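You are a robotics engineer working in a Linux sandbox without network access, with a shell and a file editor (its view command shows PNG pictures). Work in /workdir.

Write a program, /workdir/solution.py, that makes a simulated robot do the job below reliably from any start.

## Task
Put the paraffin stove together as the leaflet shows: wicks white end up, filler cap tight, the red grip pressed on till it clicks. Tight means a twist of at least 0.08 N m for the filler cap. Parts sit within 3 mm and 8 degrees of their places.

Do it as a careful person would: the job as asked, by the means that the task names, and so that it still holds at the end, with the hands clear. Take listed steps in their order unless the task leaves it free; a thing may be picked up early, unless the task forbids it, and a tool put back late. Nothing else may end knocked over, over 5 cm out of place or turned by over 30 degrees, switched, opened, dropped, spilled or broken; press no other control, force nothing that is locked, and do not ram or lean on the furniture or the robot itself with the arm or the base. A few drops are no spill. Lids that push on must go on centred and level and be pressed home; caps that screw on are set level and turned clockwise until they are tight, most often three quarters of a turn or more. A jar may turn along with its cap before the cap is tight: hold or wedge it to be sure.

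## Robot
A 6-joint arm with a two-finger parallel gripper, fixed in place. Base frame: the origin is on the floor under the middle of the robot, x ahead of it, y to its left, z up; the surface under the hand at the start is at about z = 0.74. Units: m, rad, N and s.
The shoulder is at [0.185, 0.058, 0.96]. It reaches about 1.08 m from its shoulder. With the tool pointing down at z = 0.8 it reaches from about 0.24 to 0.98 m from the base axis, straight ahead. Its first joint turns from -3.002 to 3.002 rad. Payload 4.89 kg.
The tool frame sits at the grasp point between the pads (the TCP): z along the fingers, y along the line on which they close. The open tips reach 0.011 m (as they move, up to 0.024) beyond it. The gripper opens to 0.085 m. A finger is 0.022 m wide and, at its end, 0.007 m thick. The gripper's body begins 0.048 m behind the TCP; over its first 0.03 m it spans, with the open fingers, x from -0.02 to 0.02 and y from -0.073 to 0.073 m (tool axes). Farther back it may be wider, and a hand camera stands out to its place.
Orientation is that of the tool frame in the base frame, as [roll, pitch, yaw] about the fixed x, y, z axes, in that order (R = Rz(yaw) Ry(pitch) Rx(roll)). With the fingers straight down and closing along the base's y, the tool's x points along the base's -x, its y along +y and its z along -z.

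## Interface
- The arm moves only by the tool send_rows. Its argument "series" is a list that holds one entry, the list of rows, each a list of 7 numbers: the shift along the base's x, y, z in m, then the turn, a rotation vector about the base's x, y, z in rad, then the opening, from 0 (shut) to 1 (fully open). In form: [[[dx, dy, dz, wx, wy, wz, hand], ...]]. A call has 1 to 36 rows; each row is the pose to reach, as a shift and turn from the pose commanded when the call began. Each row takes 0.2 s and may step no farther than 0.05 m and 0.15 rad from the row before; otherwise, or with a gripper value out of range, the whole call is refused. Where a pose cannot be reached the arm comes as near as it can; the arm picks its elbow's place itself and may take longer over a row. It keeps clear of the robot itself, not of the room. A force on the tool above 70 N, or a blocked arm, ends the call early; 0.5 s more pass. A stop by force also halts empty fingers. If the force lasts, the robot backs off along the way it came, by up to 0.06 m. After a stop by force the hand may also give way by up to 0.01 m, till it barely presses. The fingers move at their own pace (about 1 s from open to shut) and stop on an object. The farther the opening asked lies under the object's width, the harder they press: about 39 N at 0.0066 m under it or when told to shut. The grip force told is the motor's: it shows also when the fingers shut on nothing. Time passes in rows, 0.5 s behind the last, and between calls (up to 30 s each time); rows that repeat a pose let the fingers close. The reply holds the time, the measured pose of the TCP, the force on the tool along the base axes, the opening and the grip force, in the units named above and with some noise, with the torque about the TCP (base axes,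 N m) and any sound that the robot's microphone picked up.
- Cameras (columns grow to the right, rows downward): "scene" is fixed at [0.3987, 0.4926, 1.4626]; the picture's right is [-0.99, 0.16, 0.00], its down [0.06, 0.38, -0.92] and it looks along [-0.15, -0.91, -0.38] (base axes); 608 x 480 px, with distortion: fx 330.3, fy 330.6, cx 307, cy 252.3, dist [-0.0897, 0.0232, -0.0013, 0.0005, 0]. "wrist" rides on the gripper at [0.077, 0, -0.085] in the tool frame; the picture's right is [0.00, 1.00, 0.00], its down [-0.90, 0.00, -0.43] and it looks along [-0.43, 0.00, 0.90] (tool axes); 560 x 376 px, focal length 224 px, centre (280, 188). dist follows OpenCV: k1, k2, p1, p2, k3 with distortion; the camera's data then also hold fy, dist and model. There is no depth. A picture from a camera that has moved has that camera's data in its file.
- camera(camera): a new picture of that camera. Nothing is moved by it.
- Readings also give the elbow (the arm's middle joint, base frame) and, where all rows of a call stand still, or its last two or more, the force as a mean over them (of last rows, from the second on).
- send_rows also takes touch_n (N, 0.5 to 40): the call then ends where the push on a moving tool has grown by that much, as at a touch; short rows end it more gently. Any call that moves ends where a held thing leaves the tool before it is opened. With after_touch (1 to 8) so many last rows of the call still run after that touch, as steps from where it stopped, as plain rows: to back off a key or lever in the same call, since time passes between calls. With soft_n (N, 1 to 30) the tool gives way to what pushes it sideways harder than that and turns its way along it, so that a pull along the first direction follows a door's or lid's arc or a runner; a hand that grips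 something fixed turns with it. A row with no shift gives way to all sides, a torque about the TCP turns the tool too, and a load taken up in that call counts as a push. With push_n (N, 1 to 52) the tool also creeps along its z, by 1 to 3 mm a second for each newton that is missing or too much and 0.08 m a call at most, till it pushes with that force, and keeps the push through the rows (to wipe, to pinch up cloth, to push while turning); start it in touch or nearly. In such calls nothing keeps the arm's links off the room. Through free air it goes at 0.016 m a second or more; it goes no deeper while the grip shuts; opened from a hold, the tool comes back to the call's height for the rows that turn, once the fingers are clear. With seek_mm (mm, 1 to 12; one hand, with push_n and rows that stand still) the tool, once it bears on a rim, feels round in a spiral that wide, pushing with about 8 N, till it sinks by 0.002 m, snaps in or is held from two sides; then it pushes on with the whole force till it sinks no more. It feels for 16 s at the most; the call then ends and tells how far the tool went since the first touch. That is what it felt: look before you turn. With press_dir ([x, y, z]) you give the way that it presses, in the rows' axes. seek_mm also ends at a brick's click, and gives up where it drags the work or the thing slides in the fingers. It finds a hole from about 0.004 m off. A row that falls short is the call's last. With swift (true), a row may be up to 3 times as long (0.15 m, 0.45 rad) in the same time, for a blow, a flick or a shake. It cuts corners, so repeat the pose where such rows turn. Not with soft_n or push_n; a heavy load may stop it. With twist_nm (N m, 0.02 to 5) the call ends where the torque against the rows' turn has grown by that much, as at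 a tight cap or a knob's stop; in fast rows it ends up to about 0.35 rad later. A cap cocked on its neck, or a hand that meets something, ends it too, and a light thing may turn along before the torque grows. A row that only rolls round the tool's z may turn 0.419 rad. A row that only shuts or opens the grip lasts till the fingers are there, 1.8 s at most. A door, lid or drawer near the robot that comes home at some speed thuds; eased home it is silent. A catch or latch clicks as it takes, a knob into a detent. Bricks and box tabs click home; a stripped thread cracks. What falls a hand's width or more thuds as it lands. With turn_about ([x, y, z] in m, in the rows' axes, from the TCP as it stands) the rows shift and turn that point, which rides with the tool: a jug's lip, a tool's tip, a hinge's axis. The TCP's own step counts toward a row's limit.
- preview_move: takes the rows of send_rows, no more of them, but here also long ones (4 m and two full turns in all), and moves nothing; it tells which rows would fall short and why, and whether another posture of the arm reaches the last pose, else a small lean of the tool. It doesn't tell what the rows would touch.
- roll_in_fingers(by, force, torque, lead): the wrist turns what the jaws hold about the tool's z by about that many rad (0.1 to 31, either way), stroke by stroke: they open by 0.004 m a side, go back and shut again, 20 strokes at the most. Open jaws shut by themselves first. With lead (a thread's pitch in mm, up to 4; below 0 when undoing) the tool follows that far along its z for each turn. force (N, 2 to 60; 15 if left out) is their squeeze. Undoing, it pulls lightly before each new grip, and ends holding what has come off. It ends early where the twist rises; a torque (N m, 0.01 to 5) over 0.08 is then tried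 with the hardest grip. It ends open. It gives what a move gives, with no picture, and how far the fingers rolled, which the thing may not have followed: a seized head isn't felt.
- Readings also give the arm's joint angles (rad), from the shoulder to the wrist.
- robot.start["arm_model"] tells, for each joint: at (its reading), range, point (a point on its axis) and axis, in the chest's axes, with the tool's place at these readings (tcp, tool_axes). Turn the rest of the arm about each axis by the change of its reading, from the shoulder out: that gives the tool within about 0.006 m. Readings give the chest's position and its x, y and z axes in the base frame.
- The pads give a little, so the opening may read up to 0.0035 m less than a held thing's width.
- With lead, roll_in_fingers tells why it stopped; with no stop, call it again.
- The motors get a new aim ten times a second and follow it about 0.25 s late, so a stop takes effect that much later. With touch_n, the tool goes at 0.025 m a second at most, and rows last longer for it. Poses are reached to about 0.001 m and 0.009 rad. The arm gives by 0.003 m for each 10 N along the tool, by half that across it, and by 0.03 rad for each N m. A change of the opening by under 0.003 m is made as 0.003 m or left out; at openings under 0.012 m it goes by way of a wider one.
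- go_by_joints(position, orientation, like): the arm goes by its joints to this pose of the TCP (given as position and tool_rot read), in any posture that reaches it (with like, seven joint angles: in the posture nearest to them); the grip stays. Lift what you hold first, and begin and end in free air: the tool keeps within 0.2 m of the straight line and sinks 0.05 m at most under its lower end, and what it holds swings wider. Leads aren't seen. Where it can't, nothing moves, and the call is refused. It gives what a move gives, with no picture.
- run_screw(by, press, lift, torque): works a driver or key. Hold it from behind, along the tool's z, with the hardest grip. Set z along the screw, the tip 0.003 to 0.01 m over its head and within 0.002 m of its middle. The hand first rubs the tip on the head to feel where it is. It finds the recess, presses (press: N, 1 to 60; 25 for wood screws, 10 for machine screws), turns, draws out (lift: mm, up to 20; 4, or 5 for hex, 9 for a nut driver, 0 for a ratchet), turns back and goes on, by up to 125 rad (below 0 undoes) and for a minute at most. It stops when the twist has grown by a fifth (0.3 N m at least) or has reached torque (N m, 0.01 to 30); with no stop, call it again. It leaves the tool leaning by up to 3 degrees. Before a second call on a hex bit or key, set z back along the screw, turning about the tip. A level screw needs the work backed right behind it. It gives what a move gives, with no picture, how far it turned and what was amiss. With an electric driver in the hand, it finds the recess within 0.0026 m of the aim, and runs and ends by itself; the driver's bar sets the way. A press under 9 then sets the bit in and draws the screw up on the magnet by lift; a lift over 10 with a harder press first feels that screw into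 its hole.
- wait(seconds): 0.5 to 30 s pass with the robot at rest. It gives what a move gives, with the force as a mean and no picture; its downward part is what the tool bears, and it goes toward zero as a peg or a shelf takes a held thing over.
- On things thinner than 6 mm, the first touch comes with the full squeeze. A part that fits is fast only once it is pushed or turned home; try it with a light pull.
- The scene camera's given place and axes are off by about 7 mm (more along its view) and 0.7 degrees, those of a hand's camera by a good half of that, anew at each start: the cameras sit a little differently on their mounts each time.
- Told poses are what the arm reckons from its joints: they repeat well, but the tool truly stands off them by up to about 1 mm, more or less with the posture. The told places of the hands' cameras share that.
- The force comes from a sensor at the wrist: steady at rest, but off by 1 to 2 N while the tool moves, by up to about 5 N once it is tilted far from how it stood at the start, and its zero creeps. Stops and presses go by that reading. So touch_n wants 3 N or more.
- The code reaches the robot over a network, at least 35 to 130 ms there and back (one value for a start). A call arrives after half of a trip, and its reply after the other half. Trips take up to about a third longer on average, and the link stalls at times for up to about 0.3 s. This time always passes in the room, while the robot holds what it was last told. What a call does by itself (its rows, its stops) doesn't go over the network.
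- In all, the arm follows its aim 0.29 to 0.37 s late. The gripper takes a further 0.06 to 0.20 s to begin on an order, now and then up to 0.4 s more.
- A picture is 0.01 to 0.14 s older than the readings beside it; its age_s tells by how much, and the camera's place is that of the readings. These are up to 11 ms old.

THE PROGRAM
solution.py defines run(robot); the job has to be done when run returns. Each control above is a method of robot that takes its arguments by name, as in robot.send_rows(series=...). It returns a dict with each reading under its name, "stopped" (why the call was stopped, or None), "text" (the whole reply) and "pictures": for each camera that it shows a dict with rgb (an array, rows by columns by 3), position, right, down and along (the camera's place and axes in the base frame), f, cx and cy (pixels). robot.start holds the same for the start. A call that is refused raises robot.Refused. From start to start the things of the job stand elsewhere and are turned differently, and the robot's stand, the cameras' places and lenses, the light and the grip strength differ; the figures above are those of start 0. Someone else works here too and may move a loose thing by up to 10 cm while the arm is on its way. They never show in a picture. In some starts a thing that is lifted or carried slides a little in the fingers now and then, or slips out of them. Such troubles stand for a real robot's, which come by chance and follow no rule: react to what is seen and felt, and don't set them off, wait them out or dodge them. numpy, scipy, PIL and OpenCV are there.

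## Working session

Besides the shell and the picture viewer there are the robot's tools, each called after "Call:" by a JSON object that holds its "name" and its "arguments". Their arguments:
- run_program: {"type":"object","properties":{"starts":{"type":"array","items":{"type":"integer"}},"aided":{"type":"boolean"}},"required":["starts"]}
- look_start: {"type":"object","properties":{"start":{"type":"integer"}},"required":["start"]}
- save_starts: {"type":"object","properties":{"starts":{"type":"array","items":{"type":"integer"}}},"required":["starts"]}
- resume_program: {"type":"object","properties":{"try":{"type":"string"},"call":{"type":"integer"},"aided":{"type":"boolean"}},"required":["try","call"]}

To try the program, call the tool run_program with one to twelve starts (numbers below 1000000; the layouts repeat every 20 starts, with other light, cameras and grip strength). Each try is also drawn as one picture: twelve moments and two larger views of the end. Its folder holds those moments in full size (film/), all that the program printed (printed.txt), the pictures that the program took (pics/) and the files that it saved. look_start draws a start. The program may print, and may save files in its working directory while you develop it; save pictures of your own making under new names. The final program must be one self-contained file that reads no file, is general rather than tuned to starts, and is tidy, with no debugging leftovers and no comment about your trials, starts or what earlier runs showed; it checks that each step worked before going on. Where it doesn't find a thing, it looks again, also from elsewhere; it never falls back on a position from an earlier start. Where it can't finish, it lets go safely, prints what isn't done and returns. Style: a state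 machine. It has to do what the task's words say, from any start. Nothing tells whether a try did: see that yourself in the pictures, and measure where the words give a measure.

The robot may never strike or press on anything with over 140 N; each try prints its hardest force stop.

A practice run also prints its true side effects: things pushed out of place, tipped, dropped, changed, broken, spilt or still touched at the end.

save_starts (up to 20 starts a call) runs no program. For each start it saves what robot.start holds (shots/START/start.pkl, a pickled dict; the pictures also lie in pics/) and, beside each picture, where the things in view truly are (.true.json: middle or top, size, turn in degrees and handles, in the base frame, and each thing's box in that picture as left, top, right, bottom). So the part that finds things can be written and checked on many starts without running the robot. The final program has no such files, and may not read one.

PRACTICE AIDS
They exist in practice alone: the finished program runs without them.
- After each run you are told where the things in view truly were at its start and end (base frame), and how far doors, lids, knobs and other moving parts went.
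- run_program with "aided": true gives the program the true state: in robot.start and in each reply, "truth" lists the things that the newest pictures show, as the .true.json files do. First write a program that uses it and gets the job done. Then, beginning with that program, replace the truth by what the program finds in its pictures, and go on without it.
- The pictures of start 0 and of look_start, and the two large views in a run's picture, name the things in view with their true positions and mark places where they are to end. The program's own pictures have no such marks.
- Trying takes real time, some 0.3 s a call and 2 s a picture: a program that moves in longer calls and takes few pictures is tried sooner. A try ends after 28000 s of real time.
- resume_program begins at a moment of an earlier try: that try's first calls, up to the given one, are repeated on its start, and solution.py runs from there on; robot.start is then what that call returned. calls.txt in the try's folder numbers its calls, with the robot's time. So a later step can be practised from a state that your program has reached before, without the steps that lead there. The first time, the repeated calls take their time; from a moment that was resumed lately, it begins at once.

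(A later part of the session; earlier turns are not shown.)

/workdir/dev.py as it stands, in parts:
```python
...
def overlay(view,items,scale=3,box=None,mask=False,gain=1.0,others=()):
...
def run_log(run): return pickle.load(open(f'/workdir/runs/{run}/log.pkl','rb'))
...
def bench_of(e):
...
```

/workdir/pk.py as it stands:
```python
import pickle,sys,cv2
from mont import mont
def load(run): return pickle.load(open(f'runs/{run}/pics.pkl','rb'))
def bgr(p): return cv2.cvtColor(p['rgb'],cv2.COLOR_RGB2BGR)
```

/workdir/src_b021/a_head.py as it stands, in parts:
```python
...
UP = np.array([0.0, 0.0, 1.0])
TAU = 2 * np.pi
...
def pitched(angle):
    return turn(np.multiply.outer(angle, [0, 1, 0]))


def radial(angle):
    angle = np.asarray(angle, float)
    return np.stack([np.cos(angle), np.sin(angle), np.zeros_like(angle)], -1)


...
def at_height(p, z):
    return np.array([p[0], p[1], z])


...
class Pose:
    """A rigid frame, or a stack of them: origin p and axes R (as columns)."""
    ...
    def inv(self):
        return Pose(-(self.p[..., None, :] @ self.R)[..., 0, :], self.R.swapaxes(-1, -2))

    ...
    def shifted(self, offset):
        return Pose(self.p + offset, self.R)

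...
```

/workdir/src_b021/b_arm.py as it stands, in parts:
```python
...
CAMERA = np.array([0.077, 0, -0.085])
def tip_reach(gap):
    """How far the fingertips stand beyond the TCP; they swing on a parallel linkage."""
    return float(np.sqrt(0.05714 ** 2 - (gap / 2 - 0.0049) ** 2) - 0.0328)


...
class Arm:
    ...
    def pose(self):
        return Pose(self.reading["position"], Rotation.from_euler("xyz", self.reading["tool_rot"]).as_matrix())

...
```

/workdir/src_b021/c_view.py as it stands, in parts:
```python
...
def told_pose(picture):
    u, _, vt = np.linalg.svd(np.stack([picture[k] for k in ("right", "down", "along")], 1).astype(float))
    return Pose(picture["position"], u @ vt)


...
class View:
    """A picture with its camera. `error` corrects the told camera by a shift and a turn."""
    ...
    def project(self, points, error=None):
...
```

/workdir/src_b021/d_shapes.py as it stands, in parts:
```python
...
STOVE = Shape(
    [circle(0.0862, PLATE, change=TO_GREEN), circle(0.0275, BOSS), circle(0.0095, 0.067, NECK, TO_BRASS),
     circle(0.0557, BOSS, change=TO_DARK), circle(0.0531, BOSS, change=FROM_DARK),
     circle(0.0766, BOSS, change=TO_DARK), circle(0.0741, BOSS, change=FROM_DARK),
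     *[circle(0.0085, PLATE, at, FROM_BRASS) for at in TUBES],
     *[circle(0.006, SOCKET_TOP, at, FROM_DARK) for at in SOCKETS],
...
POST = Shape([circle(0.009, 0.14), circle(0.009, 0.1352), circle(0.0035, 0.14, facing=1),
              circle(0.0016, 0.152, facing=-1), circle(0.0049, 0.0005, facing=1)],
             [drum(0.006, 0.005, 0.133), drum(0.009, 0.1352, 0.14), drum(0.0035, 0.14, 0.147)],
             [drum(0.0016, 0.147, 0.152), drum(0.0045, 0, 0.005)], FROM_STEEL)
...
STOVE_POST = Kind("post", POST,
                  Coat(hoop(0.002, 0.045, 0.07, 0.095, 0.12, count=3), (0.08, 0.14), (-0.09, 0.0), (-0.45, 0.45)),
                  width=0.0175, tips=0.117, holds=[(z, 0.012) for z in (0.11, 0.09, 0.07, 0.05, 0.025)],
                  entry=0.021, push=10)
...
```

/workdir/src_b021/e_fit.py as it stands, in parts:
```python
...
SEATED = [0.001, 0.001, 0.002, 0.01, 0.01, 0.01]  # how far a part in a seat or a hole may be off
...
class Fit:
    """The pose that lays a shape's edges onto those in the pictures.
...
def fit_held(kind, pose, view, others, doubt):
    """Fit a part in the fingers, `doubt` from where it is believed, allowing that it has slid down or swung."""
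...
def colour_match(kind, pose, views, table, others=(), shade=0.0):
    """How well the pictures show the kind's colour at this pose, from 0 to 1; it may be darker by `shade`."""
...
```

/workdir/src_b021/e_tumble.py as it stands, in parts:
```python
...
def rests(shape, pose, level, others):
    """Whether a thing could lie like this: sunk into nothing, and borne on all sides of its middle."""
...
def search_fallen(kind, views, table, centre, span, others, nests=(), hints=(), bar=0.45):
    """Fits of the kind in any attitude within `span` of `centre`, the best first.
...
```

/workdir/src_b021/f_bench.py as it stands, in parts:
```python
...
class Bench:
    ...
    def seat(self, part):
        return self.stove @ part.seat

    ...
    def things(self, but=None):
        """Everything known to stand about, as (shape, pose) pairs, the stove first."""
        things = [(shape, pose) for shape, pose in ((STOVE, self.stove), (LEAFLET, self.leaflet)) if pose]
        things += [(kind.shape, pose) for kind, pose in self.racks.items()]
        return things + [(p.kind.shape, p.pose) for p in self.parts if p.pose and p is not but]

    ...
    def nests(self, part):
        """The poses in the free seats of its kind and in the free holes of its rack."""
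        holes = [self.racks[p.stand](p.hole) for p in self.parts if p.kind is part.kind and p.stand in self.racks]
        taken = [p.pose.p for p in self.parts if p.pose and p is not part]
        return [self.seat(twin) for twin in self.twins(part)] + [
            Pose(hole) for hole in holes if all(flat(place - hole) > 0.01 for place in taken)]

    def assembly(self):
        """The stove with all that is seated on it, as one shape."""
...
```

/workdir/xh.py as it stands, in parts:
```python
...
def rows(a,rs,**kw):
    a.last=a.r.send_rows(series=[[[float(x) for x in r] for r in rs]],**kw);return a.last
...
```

```bash
cd /workdir && cat > t54.py <<'E'
exec(open('/workdir/dev.py').read())
L=run_log('023_start105');e=L[-1];b=bench_of(e);table=e['table']
d='runs/022_start105';fs=sorted(glob.glob(d+'/pics/*_wrist.png'),key=lambda f:int(f.split('/')[-1].split('_')[0]))
MR=Pose(*e['tool']).R.T@told_pose(e['picture']).R
def pv(k,gap=0.):
    p=json.load(open(fs[k][:-3]+'json'));p['rgb']=np.array(Image.open(fs[k]).convert('RGB'));c=told_pose(p);R=c.R@MR.T
    return View(p,e['error'],Pose(c.p-R@CAMERA,R),gap)
post=b.parts[16];S=b.seat(post);ring=b.parts[17];ring.seated=False;ring.pose=None;post.seated=False;post.pose=None
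if __name__=='__main__':
    V=[pv(k) for k in range(121,126)];print('seat',S.p, 'stove fit',Fit(b.assembly(),b.stove,V,[.001,.001,0,0,0,.005]).support)
    best=[]
    for a in np.arange(12)*TAU/12:
        f=Fit(POST,S.shifted(.016*radial(a)),V,[.004,.004,.003,.05,.05,0],b.things(),spans=(8,6,4,3,2,1.5));best.append(f)
    for f in sorted(best,key=lambda f:-f.support)[:3]: print('%.2f'%f.support,f.count,(b.stove.R.T@(f.pose.p-S.p)*1000).round(1),'tilt %.3f'%f.pose.tilt,'col',colour_match(STOVE_POST,f.pose,V,table,b.things(),.3),rests(POST,f.pose,b.level,b.things()))
    T=max(best,key=lambda f:f.support).pose
    F=search_fallen(STOVE_POST,V,table,at_height(S.p,b.level),.146,b.things(),b.nests(post),[S],.55);print([(round(f.support,2),round(f.merit),(f.pose.p-S.p).round(3)) for f in F[:3]])
    for k in (83,84,85):
        v=pv(k,.012);print(k,'tool',(b.stove.R.T@(v.tool.p-S.p)*1000).round(1),'slant %.1f'%(180-np.degrees(v.tool.tilt)))
    v=pv(86,.02);f=Fit(POST,S,[v],SEATED,b.things());print('check',f.support,f.count)
    ims=[overlay(v,[(POST,T)],2,400,others=b.things()) for v in V[:4]]
    cv2.imwrite('v/a.png',np.hstack(ims))
E
python3 t54.py
```

```text
seat [ 0.4904 -0.6455  0.7948] stove fit 0.7164137645063475
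0.62 82 [-10.  -20.9  -5.4] tilt 0.056 col 1.0 False
0.49 85 [  3.4 -14.2  -6.1] tilt 0.018 col 1.0 False
0.48 79 [-17.1  -8.8  -2.1] tilt 0.020 col 1.0 True
[(0.78, 24, array([ 0.   ,  0.   , -0.001])), (0.67, 1, array([0.112, 0.045, 0.068]))]
83 tool [  16.3 -192.4  238.3] slant 60.0
84 tool [  16.3 -192.1  104.6] slant 60.0
85 tool [  15.2 -191.3  105. ] slant 53.9
check 0.4790177515284261 68
```

View /workdir/v/a.png

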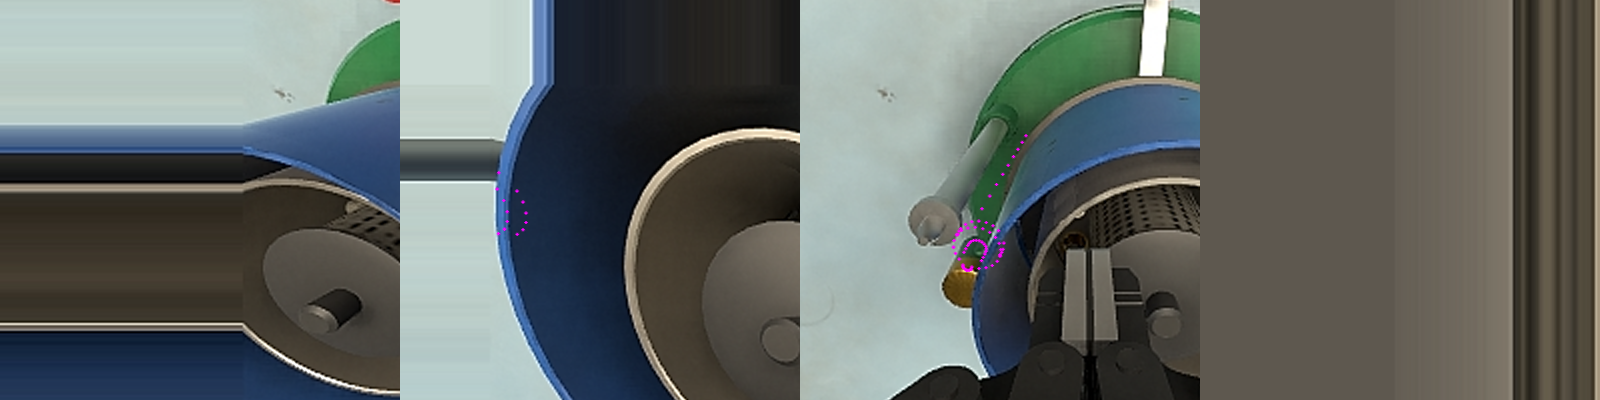

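```bash
cd /workdir && sed -i 's/post=b.parts\[16\]/post=b.parts[15]/' t54.py && python3 t54.py
```

```text
seat [ 0.6166 -0.5193  0.7948] stove fit 0.784799164717202
0.35 344 [-18.8  15.9   0.7] tilt 0.058 col 1.0 False
0.35 370 [-23.    3.8   0.2] tilt 0.044 col 1.0 True
0.33 356 [-1.4 15.8 -1.9] tilt 0.020 col 1.0 True
[(0.71, 1, array([ 0.031, -0.061,  0.236])), (0.62, 1, array([ 0.047, -0.125,  0.137])), (0.55, 0, array([ 0.081, -0.221,  0.117]))]
83 tool [ 16.3 -14.  238.3] slant 60.0
84 tool [ 16.3 -13.7 104.6] slant 60.0
85 tool [ 15.2 -12.9 105. ] slant 53.9
check 0.5549294597673228 78
```

View /workdir/v/a.png

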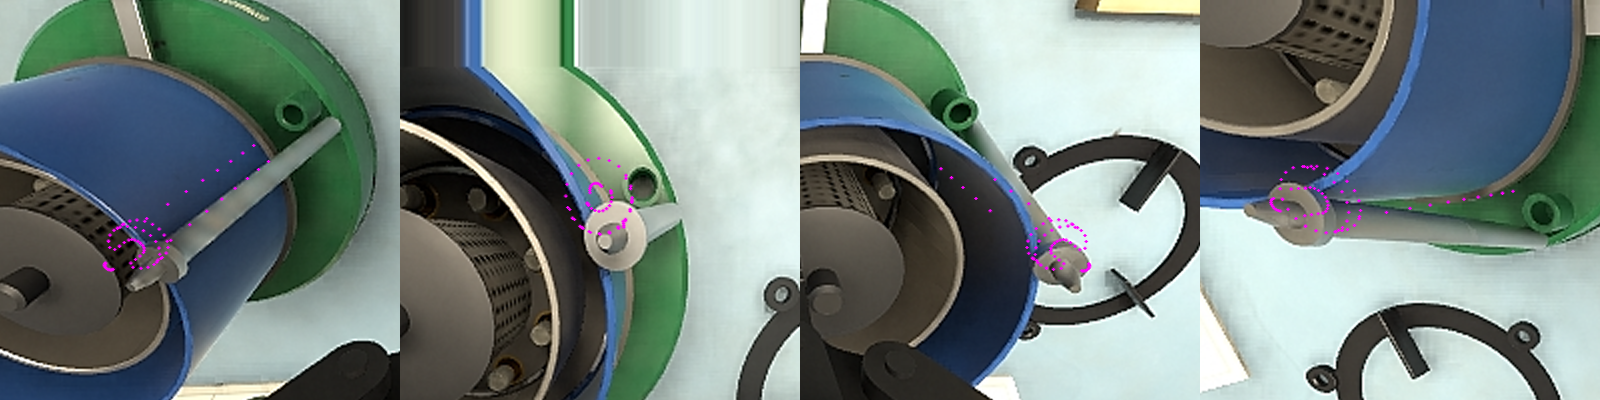

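```bash
cd /workdir && cat > t55.py <<'E'
__name__='x';exec(open('/workdir/t54.py').read())
V={k:pv(k,.0118) for k in (83,84,85)}
t=V[84].tool;H0=t.inv()@Pose(S.p+UP*.028,S.R)
def sw(v,H,a,s):
    pinch=Pose([0,0,tip_reach(v.gap)-.009]);return v.tool@pinch@Pose(R=pitched(a))@pinch.inv()@H@Pose(-UP*s)
others=b.things(post);rows=[]
for k,v in V.items():
    f=fit_held(STOVE_POST,v.tool@H0,v,others,.001);h=v.tool.inv()@f.pose
    print(k,'fit sup %.2f'%f.support,f.count,'swing %.1f'%np.degrees(np.arcsin((h.R@H0.R.T)[0,2])),'foot',(b.stove.R.T@(f.pose.p-v.tool(H0.p))*1000).round(1),'nominal foot',(b.stove.R.T@(v.tool(H0.p)-S.p)*1000).round(1))
    for a in (-.15,-.1,-.05,0,.05,.1,.15):
        print('    %5.2f'%a,' '.join('%.2f'%Fit(POST,sw(v,H0,a,s),[v],[.0003,.0007,.0003,.008,.002,.008],others,v.tool@Pose([0,0,tip_reach(v.gap)-.009]),spans=(2,1.5)).support for s in np.arange(-.006,.0121,.003)),end='')
        print() if a in(-.05,.05,.15) else 0
    im=overlay(v,[(POST,v.tool@H0),(STOVE,b.stove)],5);c=(v.project(v.tool(H0.p))+.5)*5
    rows.append(cv2.getRectSubPix(im,(400,500),(float(c[0]),float(c[1])+60)))
cv2.imwrite('v/a.png',np.hstack(rows))
E
python3 t55.py
```

```text
83 fit sup 0.50 32 swing 0.3 foot [0.8 0.8 0.1] nominal foot [  0.   -0.3 161.7]
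    -0.15 0.27 0.24 0.24 0.24 0.42 0.18 0.26    -0.10 0.28 0.27 0.33 0.32 0.10 0.25 0.25    -0.05 0.29 0.29 0.28 0.24 0.20 0.30 0.32
     0.00 0.19 0.23 0.61 0.26 0.22 0.35 0.27     0.05 0.31 0.22 0.19 0.19 0.33 0.29 0.45
     0.10 0.21 0.37 0.10 0.28 0.28 0.39 0.37     0.15 0.21 0.25 0.14 0.38 0.22 0.40 0.28
84 fit sup 0.60 33 swing 1.2 foot [0.9 0.5 0.2] nominal foot [ 0.  0. 28.]
    -0.15 0.36 0.33 0.45 0.36 0.47 0.53 0.37    -0.10 0.42 0.46 0.40 0.44 0.50 0.32 0.35    -0.05 0.29 0.47 0.42 0.49 0.42 0.42 0.36
     0.00 0.44 0.51 0.51 0.54 0.55 0.39 0.37     0.05 0.44 0.40 0.54 0.45 0.48 0.39 0.35
     0.10 0.49 0.58 0.52 0.47 0.40 0.31 0.27     0.15 0.45 0.37 0.44 0.54 0.25 0.25 0.34
85 fit sup 0.74 30 swing -0.1 foot [ 1.2  0.9 -0.2] nominal foot [ 5.  -4.8 26.6]
    -0.15 0.36 0.39 0.35 0.41 0.53 0.23 0.26    -0.10 0.36 0.38 0.37 0.52 0.33 0.37 0.33    -0.05 0.28 0.37 0.31 0.52 0.50 0.36 0.42
     0.00 0.40 0.39 0.40 0.60 0.33 0.29 0.44     0.05 0.43 0.34 0.45 0.53 0.26 0.33 0.35
     0.10 0.25 0.36 0.46 0.30 0.31 0.27 0.22     0.15 0.31 0.40 0.54 0.33 0.29 0.32 0.25
```

View /workdir/v/a.png

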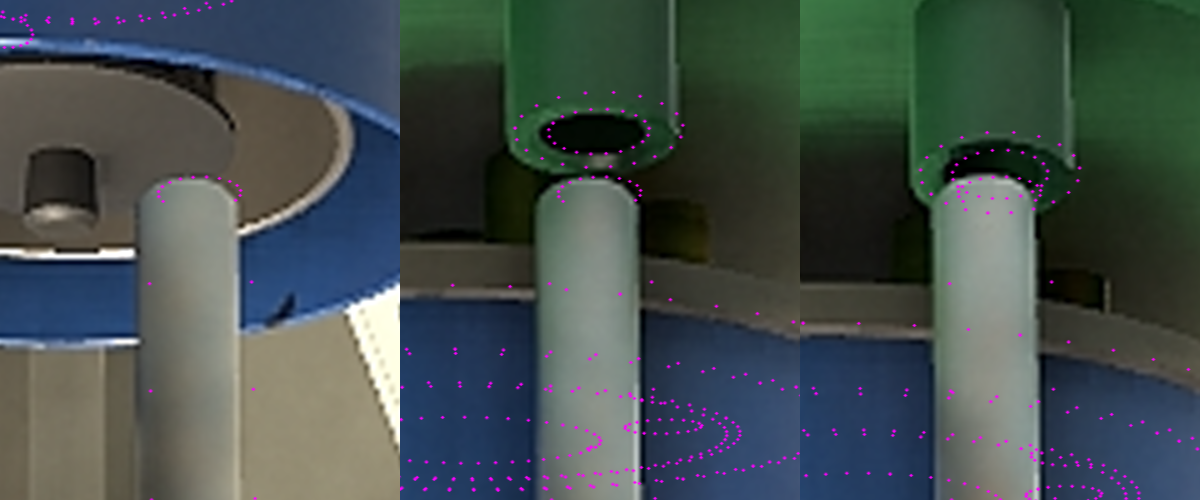

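```bash
cd /workdir && ls && cat build.sh && wc -l src/*.py && diff -r src src_b021 && echo same
```

```text
__pycache__
ba0.py
build.sh
cr.py
dev.py
drops.py
ed.py
eps.pkl
eps.py
fin.py
fin2.py
fin3.py
fix.pkl
found.pkl
geo.py
leaf.pkl
m1.py
m2.py
m3.py
m4.py
m5.py
meas.py
mkres.py
mont.py
mp.py
mv.py
o43.txt
o44a.txt
o44b.txt
pics
pk.py
pst.py
res.py
runs
shots
sm.sh
solution.py
src
src_b014
src_b021
src_old
start0
t1.py
t10.py
t11.py
t12.py
t13.py
t14.py
t15.py
t16.py
t17.py
t18.py
t19.py
t2.py
t20.py
t21.py
t22.py
t23.py
t24.py
t25.py
t26.py
t27.py
t28.py
t29.py
t29b.py
t3.py
t30.py
t31.py
t32.py
t33.py
t34.py
t35.py
t36.py
t37.py
t38.py
t39.py
t4.py
t40.py
t41.py
t42.py
t43.py
t44.py
t45.py
t46.py
t47.py
t48.py
t49.py
t5.py
t50.py
t51.py
t52.py
t53.py
t54.py
t55.py
t6.py
t7.py
t8.py
t9.py
trace.py
true.pkl
true2.pkl
v
x1.py
x2.py
x3.py
x4.py
x5.py
xh.py
xlib.py
y1.py
y2.py
y3.py
#!/bin/bash
cd /workdir
cat src/[a-z]_*.py > solution.py
if [ "$1" != final ]; then cat trace.py $2 >> solution.py; fi
python3 -m py_compile solution.py && wc -l solution.py
   100 src/a_head.py
   186 src/b_arm.py
   161 src/c_view.py
   249 src/d_shapes.py
   245 src/e_fit.py
   227 src/e_tumble.py
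   331 src/f_bench.py
   515 src/g_job.py
  2014 total
same
```

```bash
cd /workdir && cat src/g_job.py
```

```text
# ---------------------------------------------------------------- the job

PROBES = np.vstack([np.zeros(3), 0.0016 * radial(np.arange(6) * TAU / 6), 0.003 * radial(np.arange(8) * TAU / 8)])
LOOSE = (HEAT_SHIELD, LARGE, SMALL, POT_RING, FLAME_SPREADER, FILLER_CAP, LEVER_GRIP)


class Job:
    """The state machine: each state is a method that does one step and returns the next state."""

    def __init__(self, robot):
        self.robot = robot
        self.arm = Arm(robot)
        self.bench = Bench()
        self.planner = Planner(self.bench, self.arm.reach)
        self.error = np.zeros(6)  # of the wrist camera's mounting
        self.table = None  # the table's colour
        self.overviews = []  # pictures that show much of the table
        self.part = self.plan = None  # the part in work and the way to take it
        self.hold = None  # its pose in the tool frame, while it is held
        self.spin = self.target = None  # how it is to be turned in its seat, and the pose that it is brought to
        self.clues, self.areas = [], []  # where to look for it, closely and widely
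        self.hunt_views = []
        self.restart, self.setbacks = self.find_stove, 0

    def run(self):
        state = self.find_stove
        while state:
            try:
                state = state()
            except Exception as trouble:
                print(f"{state.__name__}: {trouble}")
                state = self.report if state == self.give_up else self.recover

    # ---- moving and looking

    def headroom(self, tool, obstacles):
        """How far a tool pose has to be raised for the hand, and what it holds, to pass over everything."""
        balls = hand_balls(max(self.arm.gap, self.arm.opening))
        if self.hold:
            balls = np.vstack([balls, np.insert(self.hold(self.part.kind.shape.cloud), 3, 0, 1)])
        points, radii = tool(balls[:, :3]), balls[:, 3:]
        obstacles = obstacles[flat(obstacles[:, :3] - tool.p) < 0.45]
        over = flat(points[:, None] - obstacles[:, :3]) < radii + obstacles[:, 3]
        floor = self.bench.level if self.bench.stove else TABLE + 0.23
        ground = np.where(over, obstacles[:, 2], 0).max(1, initial=floor)
        return max((ground + 0.03 + radii[:, 0] - points[:, 2]).max(), 0)

    def raised(self, tool):
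        return tool.shifted(UP * self.headroom(tool, self.bench.obstacles(self.part if self.hold else None, 0)))

    def travel(self, goal):
        """Go to a pose over all that stands about; a part is carried no higher than it has to be."""
        arm, obstacles = self.arm, self.bench.obstacles(self.part if self.hold else None, 0.1)
        way = [arm.aim, *arm.line(arm.aim, goal, 0.03)]
        heights = np.array([pose.p[2] + self.headroom(pose, obstacles) for pose in way])
        if not self.hold and flat(goal.p - arm.aim.p) > 0.1:
            heights = np.maximum(heights, TABLE + 0.15)
        heights = np.minimum(np.maximum.accumulate(heights), np.maximum.accumulate(heights[::-1])[::-1])
        heights = (heights - 0.02 * abs(np.subtract.outer(*[np.arange(len(way))] * 2))).max(1)
        way = [Pose(at_height(pose.p, z), pose.R) for pose, z in zip(way, heights)]
        arm.go(way[0], *way, way[-1], goal)

    def look(self):
        picture, tool = self.robot.camera(camera="wrist")["pictures"]["wrist"], self.arm.pose
        return View(dict(picture, position=tool(CAMERA)), self.error, tool, self.arm.gap)

    def look_from(self, ahead, left, height=0.33, spin=0.0):
        """A picture from above a place given from the stove's middle, as seen from its lever."""
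        stove, self.arm.opening = self.bench.stove, 0.0
        tool = Pose(stove([-ahead, -left, height]), hand_down(stove.yaw + np.pi + spin))
        self.travel(self.arm.reach.drawn_in(self.raised(tool)))
        return self.look()

    def look_round(self, pose):
        """Close pictures from all sides of the part in work, taken to be at this pose."""
        part, arm, views = self.part, self.arm, []
        middle, distance = pose(part.kind.shape.middle), 0.13 + part.kind.size
        part.pose, arm.opening = pose, 0.0
        for ahead, left, spin in ((-0.4, 0.6, 0), (0.1, 0, 0), (-0.4, -0.6, 0), (-0.1, 0.55, 1.6), (-0.1, -0.6, 1.6)):
            heading = arm.reach.azimuth(middle) + spin
            camera = Pose(middle + yawed(heading) @ [ahead, left, 1] * distance, hand_down(heading))
            self.travel(arm.reach.drawn_in(self.raised(camera @ Pose(-CAMERA))))
            views.append(self.look())
        part.pose = None
        return views

    def search(self, kind, views, centre=None, span=0.7):
        centre = at_height(self.bench.stove.p if centre is None else centre, self.bench.level)
        return search(kind, views, self.table, centre, span, self.bench.things(self.part))

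    def confirm(self, part, pose, views, slack, support):
        """The part's fit near a pose, or None if the pictures don't show it there."""
        others = self.bench.things(part)
        fit = Fit(part.kind.shape, pose, views, slack, others)
        colour = colour_match(part.kind, fit.pose, views, self.table, others, 0.8)
        faint = 0.8 if part.kind is STOVE_POST else 1
        return fit if fit.support > support * faint and colour > 0.3 else None

    def follow_stove(self, views):
        """Take up any shift of the stove, with all that is seated on it."""
        bench, shape = self.bench, self.bench.assembly()
        others = [(part.kind.shape, part.pose) for part in bench.parts
                  if part.pose and not part.seated and part is not self.part]
        if self.hold:
            others.append((self.part.kind.shape, views[0].tool @ self.hold))
        still = Fit(shape, bench.stove, views, [0.0003, 0.0003, 0, 0, 0, 0.001], others, spans=(2, 1.5))
        starts = [bench.stove, *([moved_guess(shape, bench.stove, views, others)] if still.support < 0.6 else [])]
        fit = max((Fit(shape, start, views, [0.006, 0.006, 0, 0, 0, 0.05], others, spans=(8, 6, 4, 3, 2, 1.5))
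                   for start in starts), key=lambda fit: fit.support)
        if fit.count > 250 and fit.support > max(still.support + 0.08, min(still.support + 0.25, 0.6), 0.45):
            bench.move_stove(fit.pose)

    def review(self, views):
        """Count every seated part that these pictures should show, and don't, as lost."""
        for part in self.bench.parts:
            if part.seated and part.pose:
                leans = [np.zeros(3), *0.045 * radial(np.arange(8 * (part.kind is STOVE_POST)) * TAU / 8)]
                fits = (Fit(part.kind.shape, part.pose @ Pose(R=turn(lean)), views, SEATED, self.bench.things(part))
                        for lean in leans)
                if all(fit.count > 60 and fit.support < 0.35 for fit in fits):
                    print(f"the {part.kind.name} doesn't show in its place")
                    part.seated, part.pose = False, None

    # ---- getting one's bearings

    def find_stove(self):
        arm, scene = self.arm, View(self.robot.camera(camera="scene")["pictures"]["scene"])
        sweep = [arm.reach.root + 0.6 * radial(arm.reach.azimuth(arm.aim.p) + a) for a in (0, 0.7, -0.7, 1.4, -1.4)]
        arm.opening = 0.0
        for spot in green_spots(scene, TABLE + 0.045) + sweep:
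            azimuth = arm.reach.azimuth(spot)
            above = at_height(spot - 0.06 * radial(azimuth), TABLE + 0.33)
            self.travel(arm.reach.drawn_in(Pose(above, hand_down(azimuth))))
            view = self.look()
            self.table = view.table_colour()
            fit = search(TANK, [view], self.table, at_height(arm.aim.p, TABLE), 0.45, height_slack=0.01)
            if fit:
                self.bench.stove = Pose(at_height(fit.pose.p, TABLE), turned_right(STOVE, fit.pose, [view]).pose.R)
                self.overviews = [view]
                return self.calibrate
        raise Trouble("the stove is nowhere to be seen")

    def calibrate(self):
        """Learn how the camera sits on the hand, from the stove as seen from several sides and as felt."""
        arm, bench = self.arm, self.bench
        rolls = [self.look_from(0, 0, 0.19, spin) for spin in (-1.9, 1.9, 0)]
        arm.go(Pose(bench.stove([0, 0, BOSS + 0.042]), arm.aim.R))
        if not arm.feel(-UP * 0.035, 3, 0.002):
            raise Trouble("the stove's boss wasn't felt")
        bench.stove.p[2] = arm.pose.p[2] - tip_reach(0) - BOSS
        arm.shift(UP * 0.13, 0.03)
        self.overviews[1:] = [self.look_from(-0.08, 0.33), self.look_from(-0.08, -0.35)]
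        views = self.overviews + rolls
        fit, error = fit_camera(STOVE, bench.stove, views)
        if fit.support < 0.6:
            raise Trouble("the pictures of the stove don't agree")
        bench.stove, self.error, self.restart = turned_right(STOVE, fit.pose, views).pose, error, self.calibrate
        if abs(wrap(bench.stove.yaw - fit.pose.yaw)) > 0.1:
            raise Trouble("the stove is turned otherwise than it seemed")
        bench.stove, bench.leaflet = fit.pose, find_leaflet(fit.pose, views, self.table)
        return self.survey

    def survey(self):
        for kind in (WICK_STAND, POST_STAND):
            fit = self.search(kind, self.overviews)
            if fit:
                self.bench.set_rack(kind, fit.pose)
        for kind in LOOSE:
            fit = self.search(kind, self.overviews)
            next(part for part in self.bench.parts if part.kind is kind).pose = fit and fit.pose
        self.restart = self.choose
        return self.choose

    def choose(self):
        self.part = next((part for part in self.bench.parts if not part.seated), None)
        if self.part is None:
            return self.look_over
        self.part.turns += 1
        if self.part.turns > 11:
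            return self.give_up
        if self.part.turns % 4 == 0:
            return self.look_over
        return self.approach if self.part.pose else self.find_part

    # ---- finding a part

    def find_part(self):
        """Look from several places for a part, or its rack, standing on the table."""
        part = self.part
        if part.stand not in self.bench.racks and not part.fastened:
            for ahead, left in ((-0.17, -0.15), (-0.17, 0.2), (-0.1, -0.45), (0.1, -0.35), (0.1, 0.3), (0.1, 0)):
                fit = self.search(part.stand or part.kind, [self.look_from(ahead, left)])
                if fit and part.stand:
                    self.bench.set_rack(part.stand, fit.pose)
                elif fit:
                    part.pose = fit.pose
                if fit:
                    return self.choose
        return self.lose(self.bench.stove.p, self.bench.seat(part))

    def lose(self, place, *clues):
        """Begin to look for the part in work: closely at the clues, then widely, beginning round `place`."""
        self.part.pose = self.hold = None
        self.clues, self.hunt_views = list(clues), []
        self.areas = [self.bench.stove.inv()(place), *np.array([[0, -0.35, 0], [0, 0.35, 0], [0, 0, 0]])]
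        return self.inspect

    def hunt(self):
        """Look over the next stretch of the table for the part, however it may lie."""
        part, bench = self.part, self.bench
        if not self.areas:
            print(f"the {part.kind.name} is nowhere to be seen")
            return self.give_up
        x, y, _ = self.areas.pop(0)
        top = max(pose(shape.cloud)[:, 2].max() for shape, pose in bench.things() if shape is not LEAFLET)
        height = max(0.25, top - bench.level + min(part.kind.shape.height, 0.08) + 0.06)
        self.arm.go(Pose(at_height(self.arm.aim.p, max(self.arm.aim.p[2], bench.level + height)), self.arm.aim.R))
        views = [self.look_from(min(ahead - x, 0.1), left - y, height, spin) for ahead, left, spin in
                 ((-0.03, 0, 0), (0, 0.16, 0), (0, -0.16, 0), (0.13, 0, 1.6), (-0.15, 0, -1.6))]
        self.hunt_views, self.overviews = views, self.overviews[:3] + views
        self.follow_stove(views)
        centre = bench.stove([x, y, 0])
        fits = search_fallen(part.kind, views, self.table, centre, 0.35, bench.things(), bench.nests(part))
        self.clues = [fit.pose for fit in fits[:3] if fit.merit > 0.3 * fits[0].merit]
        return self.inspect

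    def inspect(self):
        """Look closely at the next clue, and go on with the part if it is there."""
        if not self.clues:
            return self.hunt
        part, bench, kind, clue = self.part, self.bench, self.part.kind, self.clues.pop(0)
        views = self.look_round(clue)
        self.follow_stove(views)
        fit = bench.in_seat(part, clue) and self.confirm(part, bench.seat(part), views, SEATED, 0.7)
        if not fit:
            centre = at_height(clue(kind.shape.middle), bench.level)
            fits = search_fallen(kind, views, self.table, centre, kind.size + 0.07, bench.things(), bench.nests(part),
                                 [clue], 0.55)
            if not fits or fits[0].support < 0.6 or fits[0].merit < 10:
                return self.inspect
            fit = fits[0]
        ends = [fit.pose, fit.pose @ kind.shape.flip] if kind is FILLER_CAP else [fit.pose]
        part.pose = settled(kind, max(ends, key=lambda pose: bore_shown(pose, views, bench.things())), bench.level)
        bench.claim(part, part.pose)
        if bench.in_seat(part, part.pose):
            if kind is LEVER_GRIP and not part.fastened:
                return self.press
            part.seated = part.fastened or kind is not FILLER_CAP
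        self.review(self.hunt_views + views)
        return self.choose

    # ---- taking a part

    def approach(self):
        self.plan = self.planner.picking(self.part, self.part.pose)
        blocker = self.planner.blocker(self.part, self.plan)
        if blocker:
            self.part, self.plan = blocker, self.planner.picking(blocker, blocker.pose)
        part, arm, plan, kind = self.part, self.arm, self.plan, self.part.kind
        if not plan:
            raise Trouble(f"there is no way to get at the {kind.name}")
        plan.direct &= not blocker
        arm.opening = plan.family.open
        self.travel(plan.approach(kind)[0])
        if plan.family.usual:
            view = self.look()
            slack = [0.001, 0.001, 0, 0, 0, 0] if part.stand else [0.003, 0.003, 0, 0, 0, 0.03 * bool(kind.period)]
            fit = self.confirm(part, plan.pose, [view], slack, 0.4)
            if not fit:
                print(f"the {kind.name} is not where it was")
                fit = None if part.stand else self.search(kind, [view], plan.pose.p, 0.15)
                if not fit:
                    return self.lose(plan.pose.p, plan.pose)
                part.pose = fit.pose
                return self.choose
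            plan.pose = fit.pose
        part.pose = plan.pose
        return self.take

    def take(self):
        part, arm, plan, kind = self.part, self.arm, self.plan, self.part.kind
        _, near, pick = plan.approach(kind)
        part.failed_picks.append(pick)
        if arm.feel(near.p - arm.pose.p, 6, 0.005):
            raise Trouble(f"the hand met something on the way to the {kind.name}")
        arm.bring(np.zeros(3), near.p, 0.001)
        if arm.feel(pick.p - arm.pose.p, 5):
            if np.linalg.norm(pick.p - arm.pose.p) > 0.0035:
                raise Trouble(f"the fingers met something on the way to the {kind.name}")
            arm.shift(UP * 0.0004)
        arm.set_gap(0)
        if abs(arm.gap - plan.family.width) > 0.003 or arm.gap < 0.001:
            raise Trouble(f"the fingers shut to {arm.gap:.4f} m, which is not the {kind.name}")
        part.failed_picks.pop()
        off = arm.pose.inv() @ pick
        self.hold = Pose(off.p * [1, 0, 1], pitched(np.arcsin(off.R[0, 2]))) @ plan.grasp.inv()
        return self.lift

    def check_hold(self):
        if self.dropped():
            raise Trouble(f"the {self.part.kind.name} has left the fingers")

    def dropped(self):
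        return self.arm.lost or self.arm.opening > 0 or self.arm.gap < max(self.plan.family.width - 0.008, 0.001)

    def lift(self):
        part = self.part
        if self.arm.shift(UP * (0.2 if self.plan.family.by_eye else 0.04 if part.stand else 0.015), 0.008):
            self.check_hold()
            raise Trouble(f"the {part.kind.name} didn't come up freely")
        return self.carry if self.plan.direct else self.set_aside

    def carry(self):
        self.target = self.planner.seat_for(self.part, self.plan)
        self.bench.claim(self.part, self.target)
        self.spin = self.bench.seat(self.part).inv() @ self.target
        self.travel(self.raised(self.target @ self.hold.inv()))
        return self.aim

    def set_aside(self):
        """Put the part down on the table, as nearly upright as this hold allows, to take it anew."""
        part, arm = self.part, self.arm
        place = self.planner.place_for(part, self.plan, self.overviews, self.table)
        self.travel((place @ self.hold.inv()).shifted(UP * 0.03))
        arm.feel(-UP * 0.036, 4)
        self.check_hold()
        place = arm.pose @ self.hold
        arm.set_gap(self.plan.family.open)
        part.pose, self.hold = place, None
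        self.back_off()
        return self.lose(place.p, place)

    def back_off(self):
        """Draw the open fingers away from the part, the way that they came."""
        if not self.plan.family.usual:
            self.arm.shift(-0.04 * self.arm.aim.axis)
        self.arm.shift(UP * 0.04)

    # ---- seating it

    def sight(self):
        """See how the part lies in the fingers and where its seat is, and set the one over the other."""
        part, arm, bench, kind = self.part, self.arm, self.bench, self.part.kind
        view, tool = self.look(), arm.pose
        self.check_hold()
        fit = fit_held(kind, tool @ self.hold, view, bench.things(part), 0 if self.plan.family.usual else 0.001)
        if fit.support > 0.4:
            self.hold = tool.inv() @ fit.pose
        self.target = self.stove_in(view) @ part.seat @ self.spin
        held = tool @ self.hold
        spin = np.cross(held.axis, UP) + UP * wrap(self.target.yaw - held.yaw) * bool(kind.period)
        if np.linalg.norm(spin) > (0.008 if kind is STOVE_POST and not self.plan.family.usual else 0.02):
            axes = turn(spin) @ arm.aim.R
            arm.go(Pose(at_height(self.target.p, held.p[2]) - axes @ self.hold.p, axes))
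        arm.bring(self.hold.p, self.target.p)

    def stove_in(self, view):
        """The stove's pose as a picture from beside the held part shows it."""
        for again in (False, True):
            if again:
                self.follow_stove([view])
            others = self.bench.things(self.part)[1:] + [(self.part.kind.shape, view.tool @ self.hold)]
            fit = Fit(STOVE, self.bench.stove, [view], [0.0007, 0.0007, 0, 0, 0, 0.002], others, spans=(3, 2, 1.5))
            if fit.support > 0.45:
                return fit.pose
        return self.bench.stove

    def above_seat(self):
        return self.arm.pose(self.hold.p)[2] - self.target.p[2]

    def aim(self):
        kind = self.part.kind
        self.sight()
        drop = self.above_seat() - kind.entry - 0.007
        if drop > 0.025:
            if self.arm.feel(-UP * drop, 5):
                self.check_hold()
                self.arm.shift(UP * 0.008)
            self.sight()
        return self.insert

    def insert(self):
        """Lower the part into its seat; where it lands on the rim, look again and feel round."""
        arm, kind = self.arm, self.part.kind
        arm.sounds.clear()
        for probe in PROBES:
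            if probe.any():
                arm.bring(self.hold.p, self.target.p + probe, 0.0004)
            arm.feel(-UP * (self.above_seat() + 0.006), kind.push, 0.003)
            self.check_hold()
            if self.above_seat() < max(0.003, 0.5 * kind.entry):
                return self.tighten if kind is FILLER_CAP else self.release
            slid = min(max(self.above_seat() - kind.entry - 0.001, 0), 0.02)
            self.hold = self.hold.shifted(-slid * UP @ arm.pose.R)
            arm.shift(UP * max(kind.entry + 0.003 - self.above_seat(), 0.003))
            if not probe.any():
                self.sight()
        raise Trouble(f"the {kind.name} doesn't go into its seat")

    def roll(self, **options):
        """Roll the cap in the fingers; how far it went."""
        arm = self.arm
        arm.note(self.robot.roll_in_fingers(force=30, **options))
        arm.aim, arm.opening = arm.pose, arm.gap
        return abs(float(arm.reading["text"].split("fingers rolled:")[1].split()[0]))

    def tighten(self):
        arm, rolled = self.arm, 0.0
        for _ in range(4):
            rolled += self.roll(by=8, torque=0.15, lead=2)
            if "rose to the torque" in arm.reading["text"]:
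                self.part.fastened = rolled > 3
                break
        if self.part.fastened:
            return self.release
        self.roll(by=-min(rolled + 2, 16), lead=-2)
        arm.set_gap(0)
        raise Trouble("the filler cap doesn't run down and get tight")

    def release(self):
        part, arm = self.part, self.arm
        if arm.opening == 0:
            arm.set_gap(self.plan.family.width + EASE)
        self.hold, part.pose = None, self.target
        top = self.target.p[2] + part.kind.shape.height
        arm.shift(UP * (top + 0.02 - arm.pose(hand_balls(arm.gap)[:, :3])[:, 2].min()), 0.008)
        return self.press if part.kind is LEVER_GRIP else self.check

    def press(self):
        """Press the grip with the shut fingertips until it has clicked."""
        arm, part = self.arm, self.part

        def clicked():
            return any(word in sound for sound in arm.sounds for word in ("snap", "click"))

        if not clicked():
            top = part.pose([0, 0, part.kind.shape.height + tip_reach(0)])
            arm.opening = 0.0
            self.travel(Pose(top + UP * 0.03, hand_down(arm.reach.azimuth(top))))
            arm.set_gap(0)
            for force in (25, 40):
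                if not clicked():
                    arm.feel(-UP * (arm.pose.p[2] - top[2] + 0.02), force, 0.002)
            if not clicked():
                arm.send([arm.aim] * 15, push_n=52)
                arm.aim = arm.pose
            arm.shift(UP * 0.03)
        part.fastened = clicked()
        if not part.fastened:
            raise Trouble("the red grip didn't click")
        return self.check

    def check(self):
        part = self.part
        fit = self.confirm(part, part.pose, [self.look()], SEATED, 0.55)
        if not fit or not self.bench.in_seat(part, fit.pose):
            return self.lose(part.pose.p, part.pose)
        part.seated = True
        return self.choose

    # ---- setbacks and the end

    def recover(self):
        """After a step that failed: get the hand clear, and go back to a state that can go on from here."""
        arm, part = self.arm, self.part
        self.setbacks += 1
        if self.setbacks > 20:
            return self.give_up
        if not part:
            arm.shift(UP * max(TABLE + 0.3 - arm.aim.p[2], 0), 0.03)
            return self.restart
        if self.hold and not self.dropped():
            arm.shift(UP * 0.03)
            return self.set_aside
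        if self.hold:
            self.hold = None
            arm.shift(UP * 0.03, 0.015)
            return self.lose((part.pose.p + arm.pose.p) / 2)
        if not part.pose:
            arm.shift(UP * 0.03)
            return self.inspect
        if self.plan and arm.opening == 0 and arm.gap > 0.001:
            arm.set_gap(max(self.plan.family.open, arm.gap + EASE))
        if self.plan:
            self.back_off()
        return self.lose(part.pose.p, part.pose)

    def look_over(self):
        """Make sure of the stove and of all that is seated on it: at the end, and when a part keeps failing."""
        views = [self.look_from(-0.1, left, 0.29) for left in (0.1, -0.1)]
        self.follow_stove(views)
        self.review(views)
        return self.report if all(part.seated for part in self.bench.parts) else self.choose

    def give_up(self):
        """Set down what is held and take the hand clear."""
        arm = self.arm
        if self.hold and not self.dropped():
            arm.feel(-UP * max(arm.pose.p[2] - self.bench.level, 0), 4)
            arm.set_gap(self.plan.family.open)
            self.hold = None
            self.back_off()
        arm.go(Pose(at_height(arm.aim.p, max(arm.aim.p[2], TABLE + 0.3)), arm.aim.R))
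        return self.report

    def report(self):
        left = [part.kind.name for part in self.bench.parts if not part.seated]
        print("Not in place: " + ", ".join(left) if left else "The stove is put together.")
        return None


def run(robot):
    Job(robot).run()
```

```bash
cd /workdir && ./build.sh final && md5sum solution.py && cat fin.py && cat fin2.py && cat fin3.py && python3 fin.py 022
```

```text
2014 solution.py
9a3919fe90dd63accff2ccf5bb673d87  solution.py
import sys,glob,json,cv2,numpy as np
A=[];B=[]
for d in sorted(glob.glob('runs/%s_*'%sys.argv[1]),key=lambda d:int(d.split('start')[1])):
    fs=sorted(glob.glob(d+'/pics/*_wrist.png'),key=lambda f:int(f.split('/')[-1].split('_')[0]))
    P=np.array([json.load(open(f[:-3]+'json'))['position'] for f in fs]);Z=np.array([json.load(open(f[:-3]+'json'))['along'] for f in fs])
    T=P+Z*((.84-P[:,2])/Z[:,2])[:,None];c=T[-2:].mean(0)
    near=np.hypot(*(T[:,:2]-c[:2]).T)
    # the last low picture over the stove before a sleeve hides the plate
    low=[k for k in range(12,len(fs)) if P[k,2]<1.0 and P[k,2]>.955 and near[k]<.12]
    rack=[k for k in range(12,len(fs)) if P[k,2]<.96 and (T[k,:2]-c[:2])@[.707,.707]>.17 and k<len(fs)-14]
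    k=rack[-1]+3
    def crop(f,s):
        im=cv2.imread(f);im=cv2.resize(im[:330,100:460],(320,293),interpolation=cv2.INTER_AREA);cv2.putText(im,s,(4,18),0,.6,(0,0,255),2);return im
    A.append(crop(fs[k],d.split('start')[1]));B.append(crop(fs[-1],d.split('start')[1]))
for n,X in (('a',A),('b',B)):
    X+=[X[0]*0]*(-len(X)%4);cv2.imwrite('v/%s.png'%n,np.vstack([np.hstack(X[i:i+4]) for i in range(0,len(X),4)]))
exec(open('/workdir/dev.py').read())
import sys
A=[];B=[]
for d in sorted(glob.glob('runs/%s_*'%sys.argv[1]),key=lambda d:int(d.split('start')[1])):
    fs=sorted(glob.glob(d+'/pics/*_wrist.png'),key=lambda f:int(f.split('/')[-1].split('_')[0]));J=[json.load(open(f[:-3]+'json')) for f in fs]
    P=np.array([j['position'] for j in J]);Z=np.array([j['along'] for j in J]);s=d.split('start')[1]
    T=P+Z*((.84-P[:,2])/Z[:,2])[:,None];c=T[-2:].mean(0)
    rack=[k for k in range(12,len(fs)) if P[k,2]<.96 and (T[k,:2]-c[:2])@[.707,.707]>.17 and k<len(fs)-14]
    def crop(f):
        im=cv2.imread(f);im=cv2.resize(im[40:376,110:450],(250,247),interpolation=cv2.INTER_AREA);cv2.putText(im,s,(4,18),0,.6,(0,0,255),2);return im
    low=[k for k in range(rack[-1]+4,len(fs))]
    A+= [crop(fs[rack[-1]+1])]
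    if 'left the' in open(d+'/printed.txt').read():
        k=next(k for k in range(8,len(fs)) if P[k,2]>1.06 and P[k+1,2]>1.06 and P[k+2,2]>1.06 and P[k+3,2]>1.06 and P[k+4,2]>1.06 and abs(P[k:k+5,2]-P[k,2]).max()<.02)
        print(s,k,len(fs));B.append(crop(fs[k-1]))
B+=[A[0]*0]*(6-len(B));X=A+B
cv2.imwrite('v/a.png',np.vstack([np.hstack(X[i:i+6]) for i in range(0,len(X),6)]))
import sys,glob,json,cv2,numpy as np
X=[]
for s in sys.argv[2].split(','):
    d='runs/%s_start%s'%(sys.argv[1],s)
    fs=sorted(glob.glob(d+'/pics/*_wrist.png'),key=lambda f:int(f.split('/')[-1].split('_')[0]));J=[json.load(open(f[:-3]+'json')) for f in fs]
    P=np.array([j['position'] for j in J]);Z=np.array([j['along'] for j in J])
    T=P+Z*((.84-P[:,2])/Z[:,2])[:,None];c=T[-2:].mean(0)
    rack=[k for k in range(12,len(fs)) if P[k,2]<.96 and (T[k,:2]-c[:2])@[.707,.707]>.17 and k<len(fs)-14]
    for k in (rack[-3]+3,rack[-2]+3):
        im=cv2.resize(cv2.imread(fs[k])[70:290,160:400],(300,275),interpolation=cv2.INTER_CUBIC);cv2.putText(im,s,(4,18),0,.6,(0,0,255),2);X.append(im)
X+=[X[0]*0]*(-len(X)%4);cv2.imwrite('v/a.png',np.vstack([np.hstack(X[i:i+4]) for i in range(0,len(X),4)]))
```

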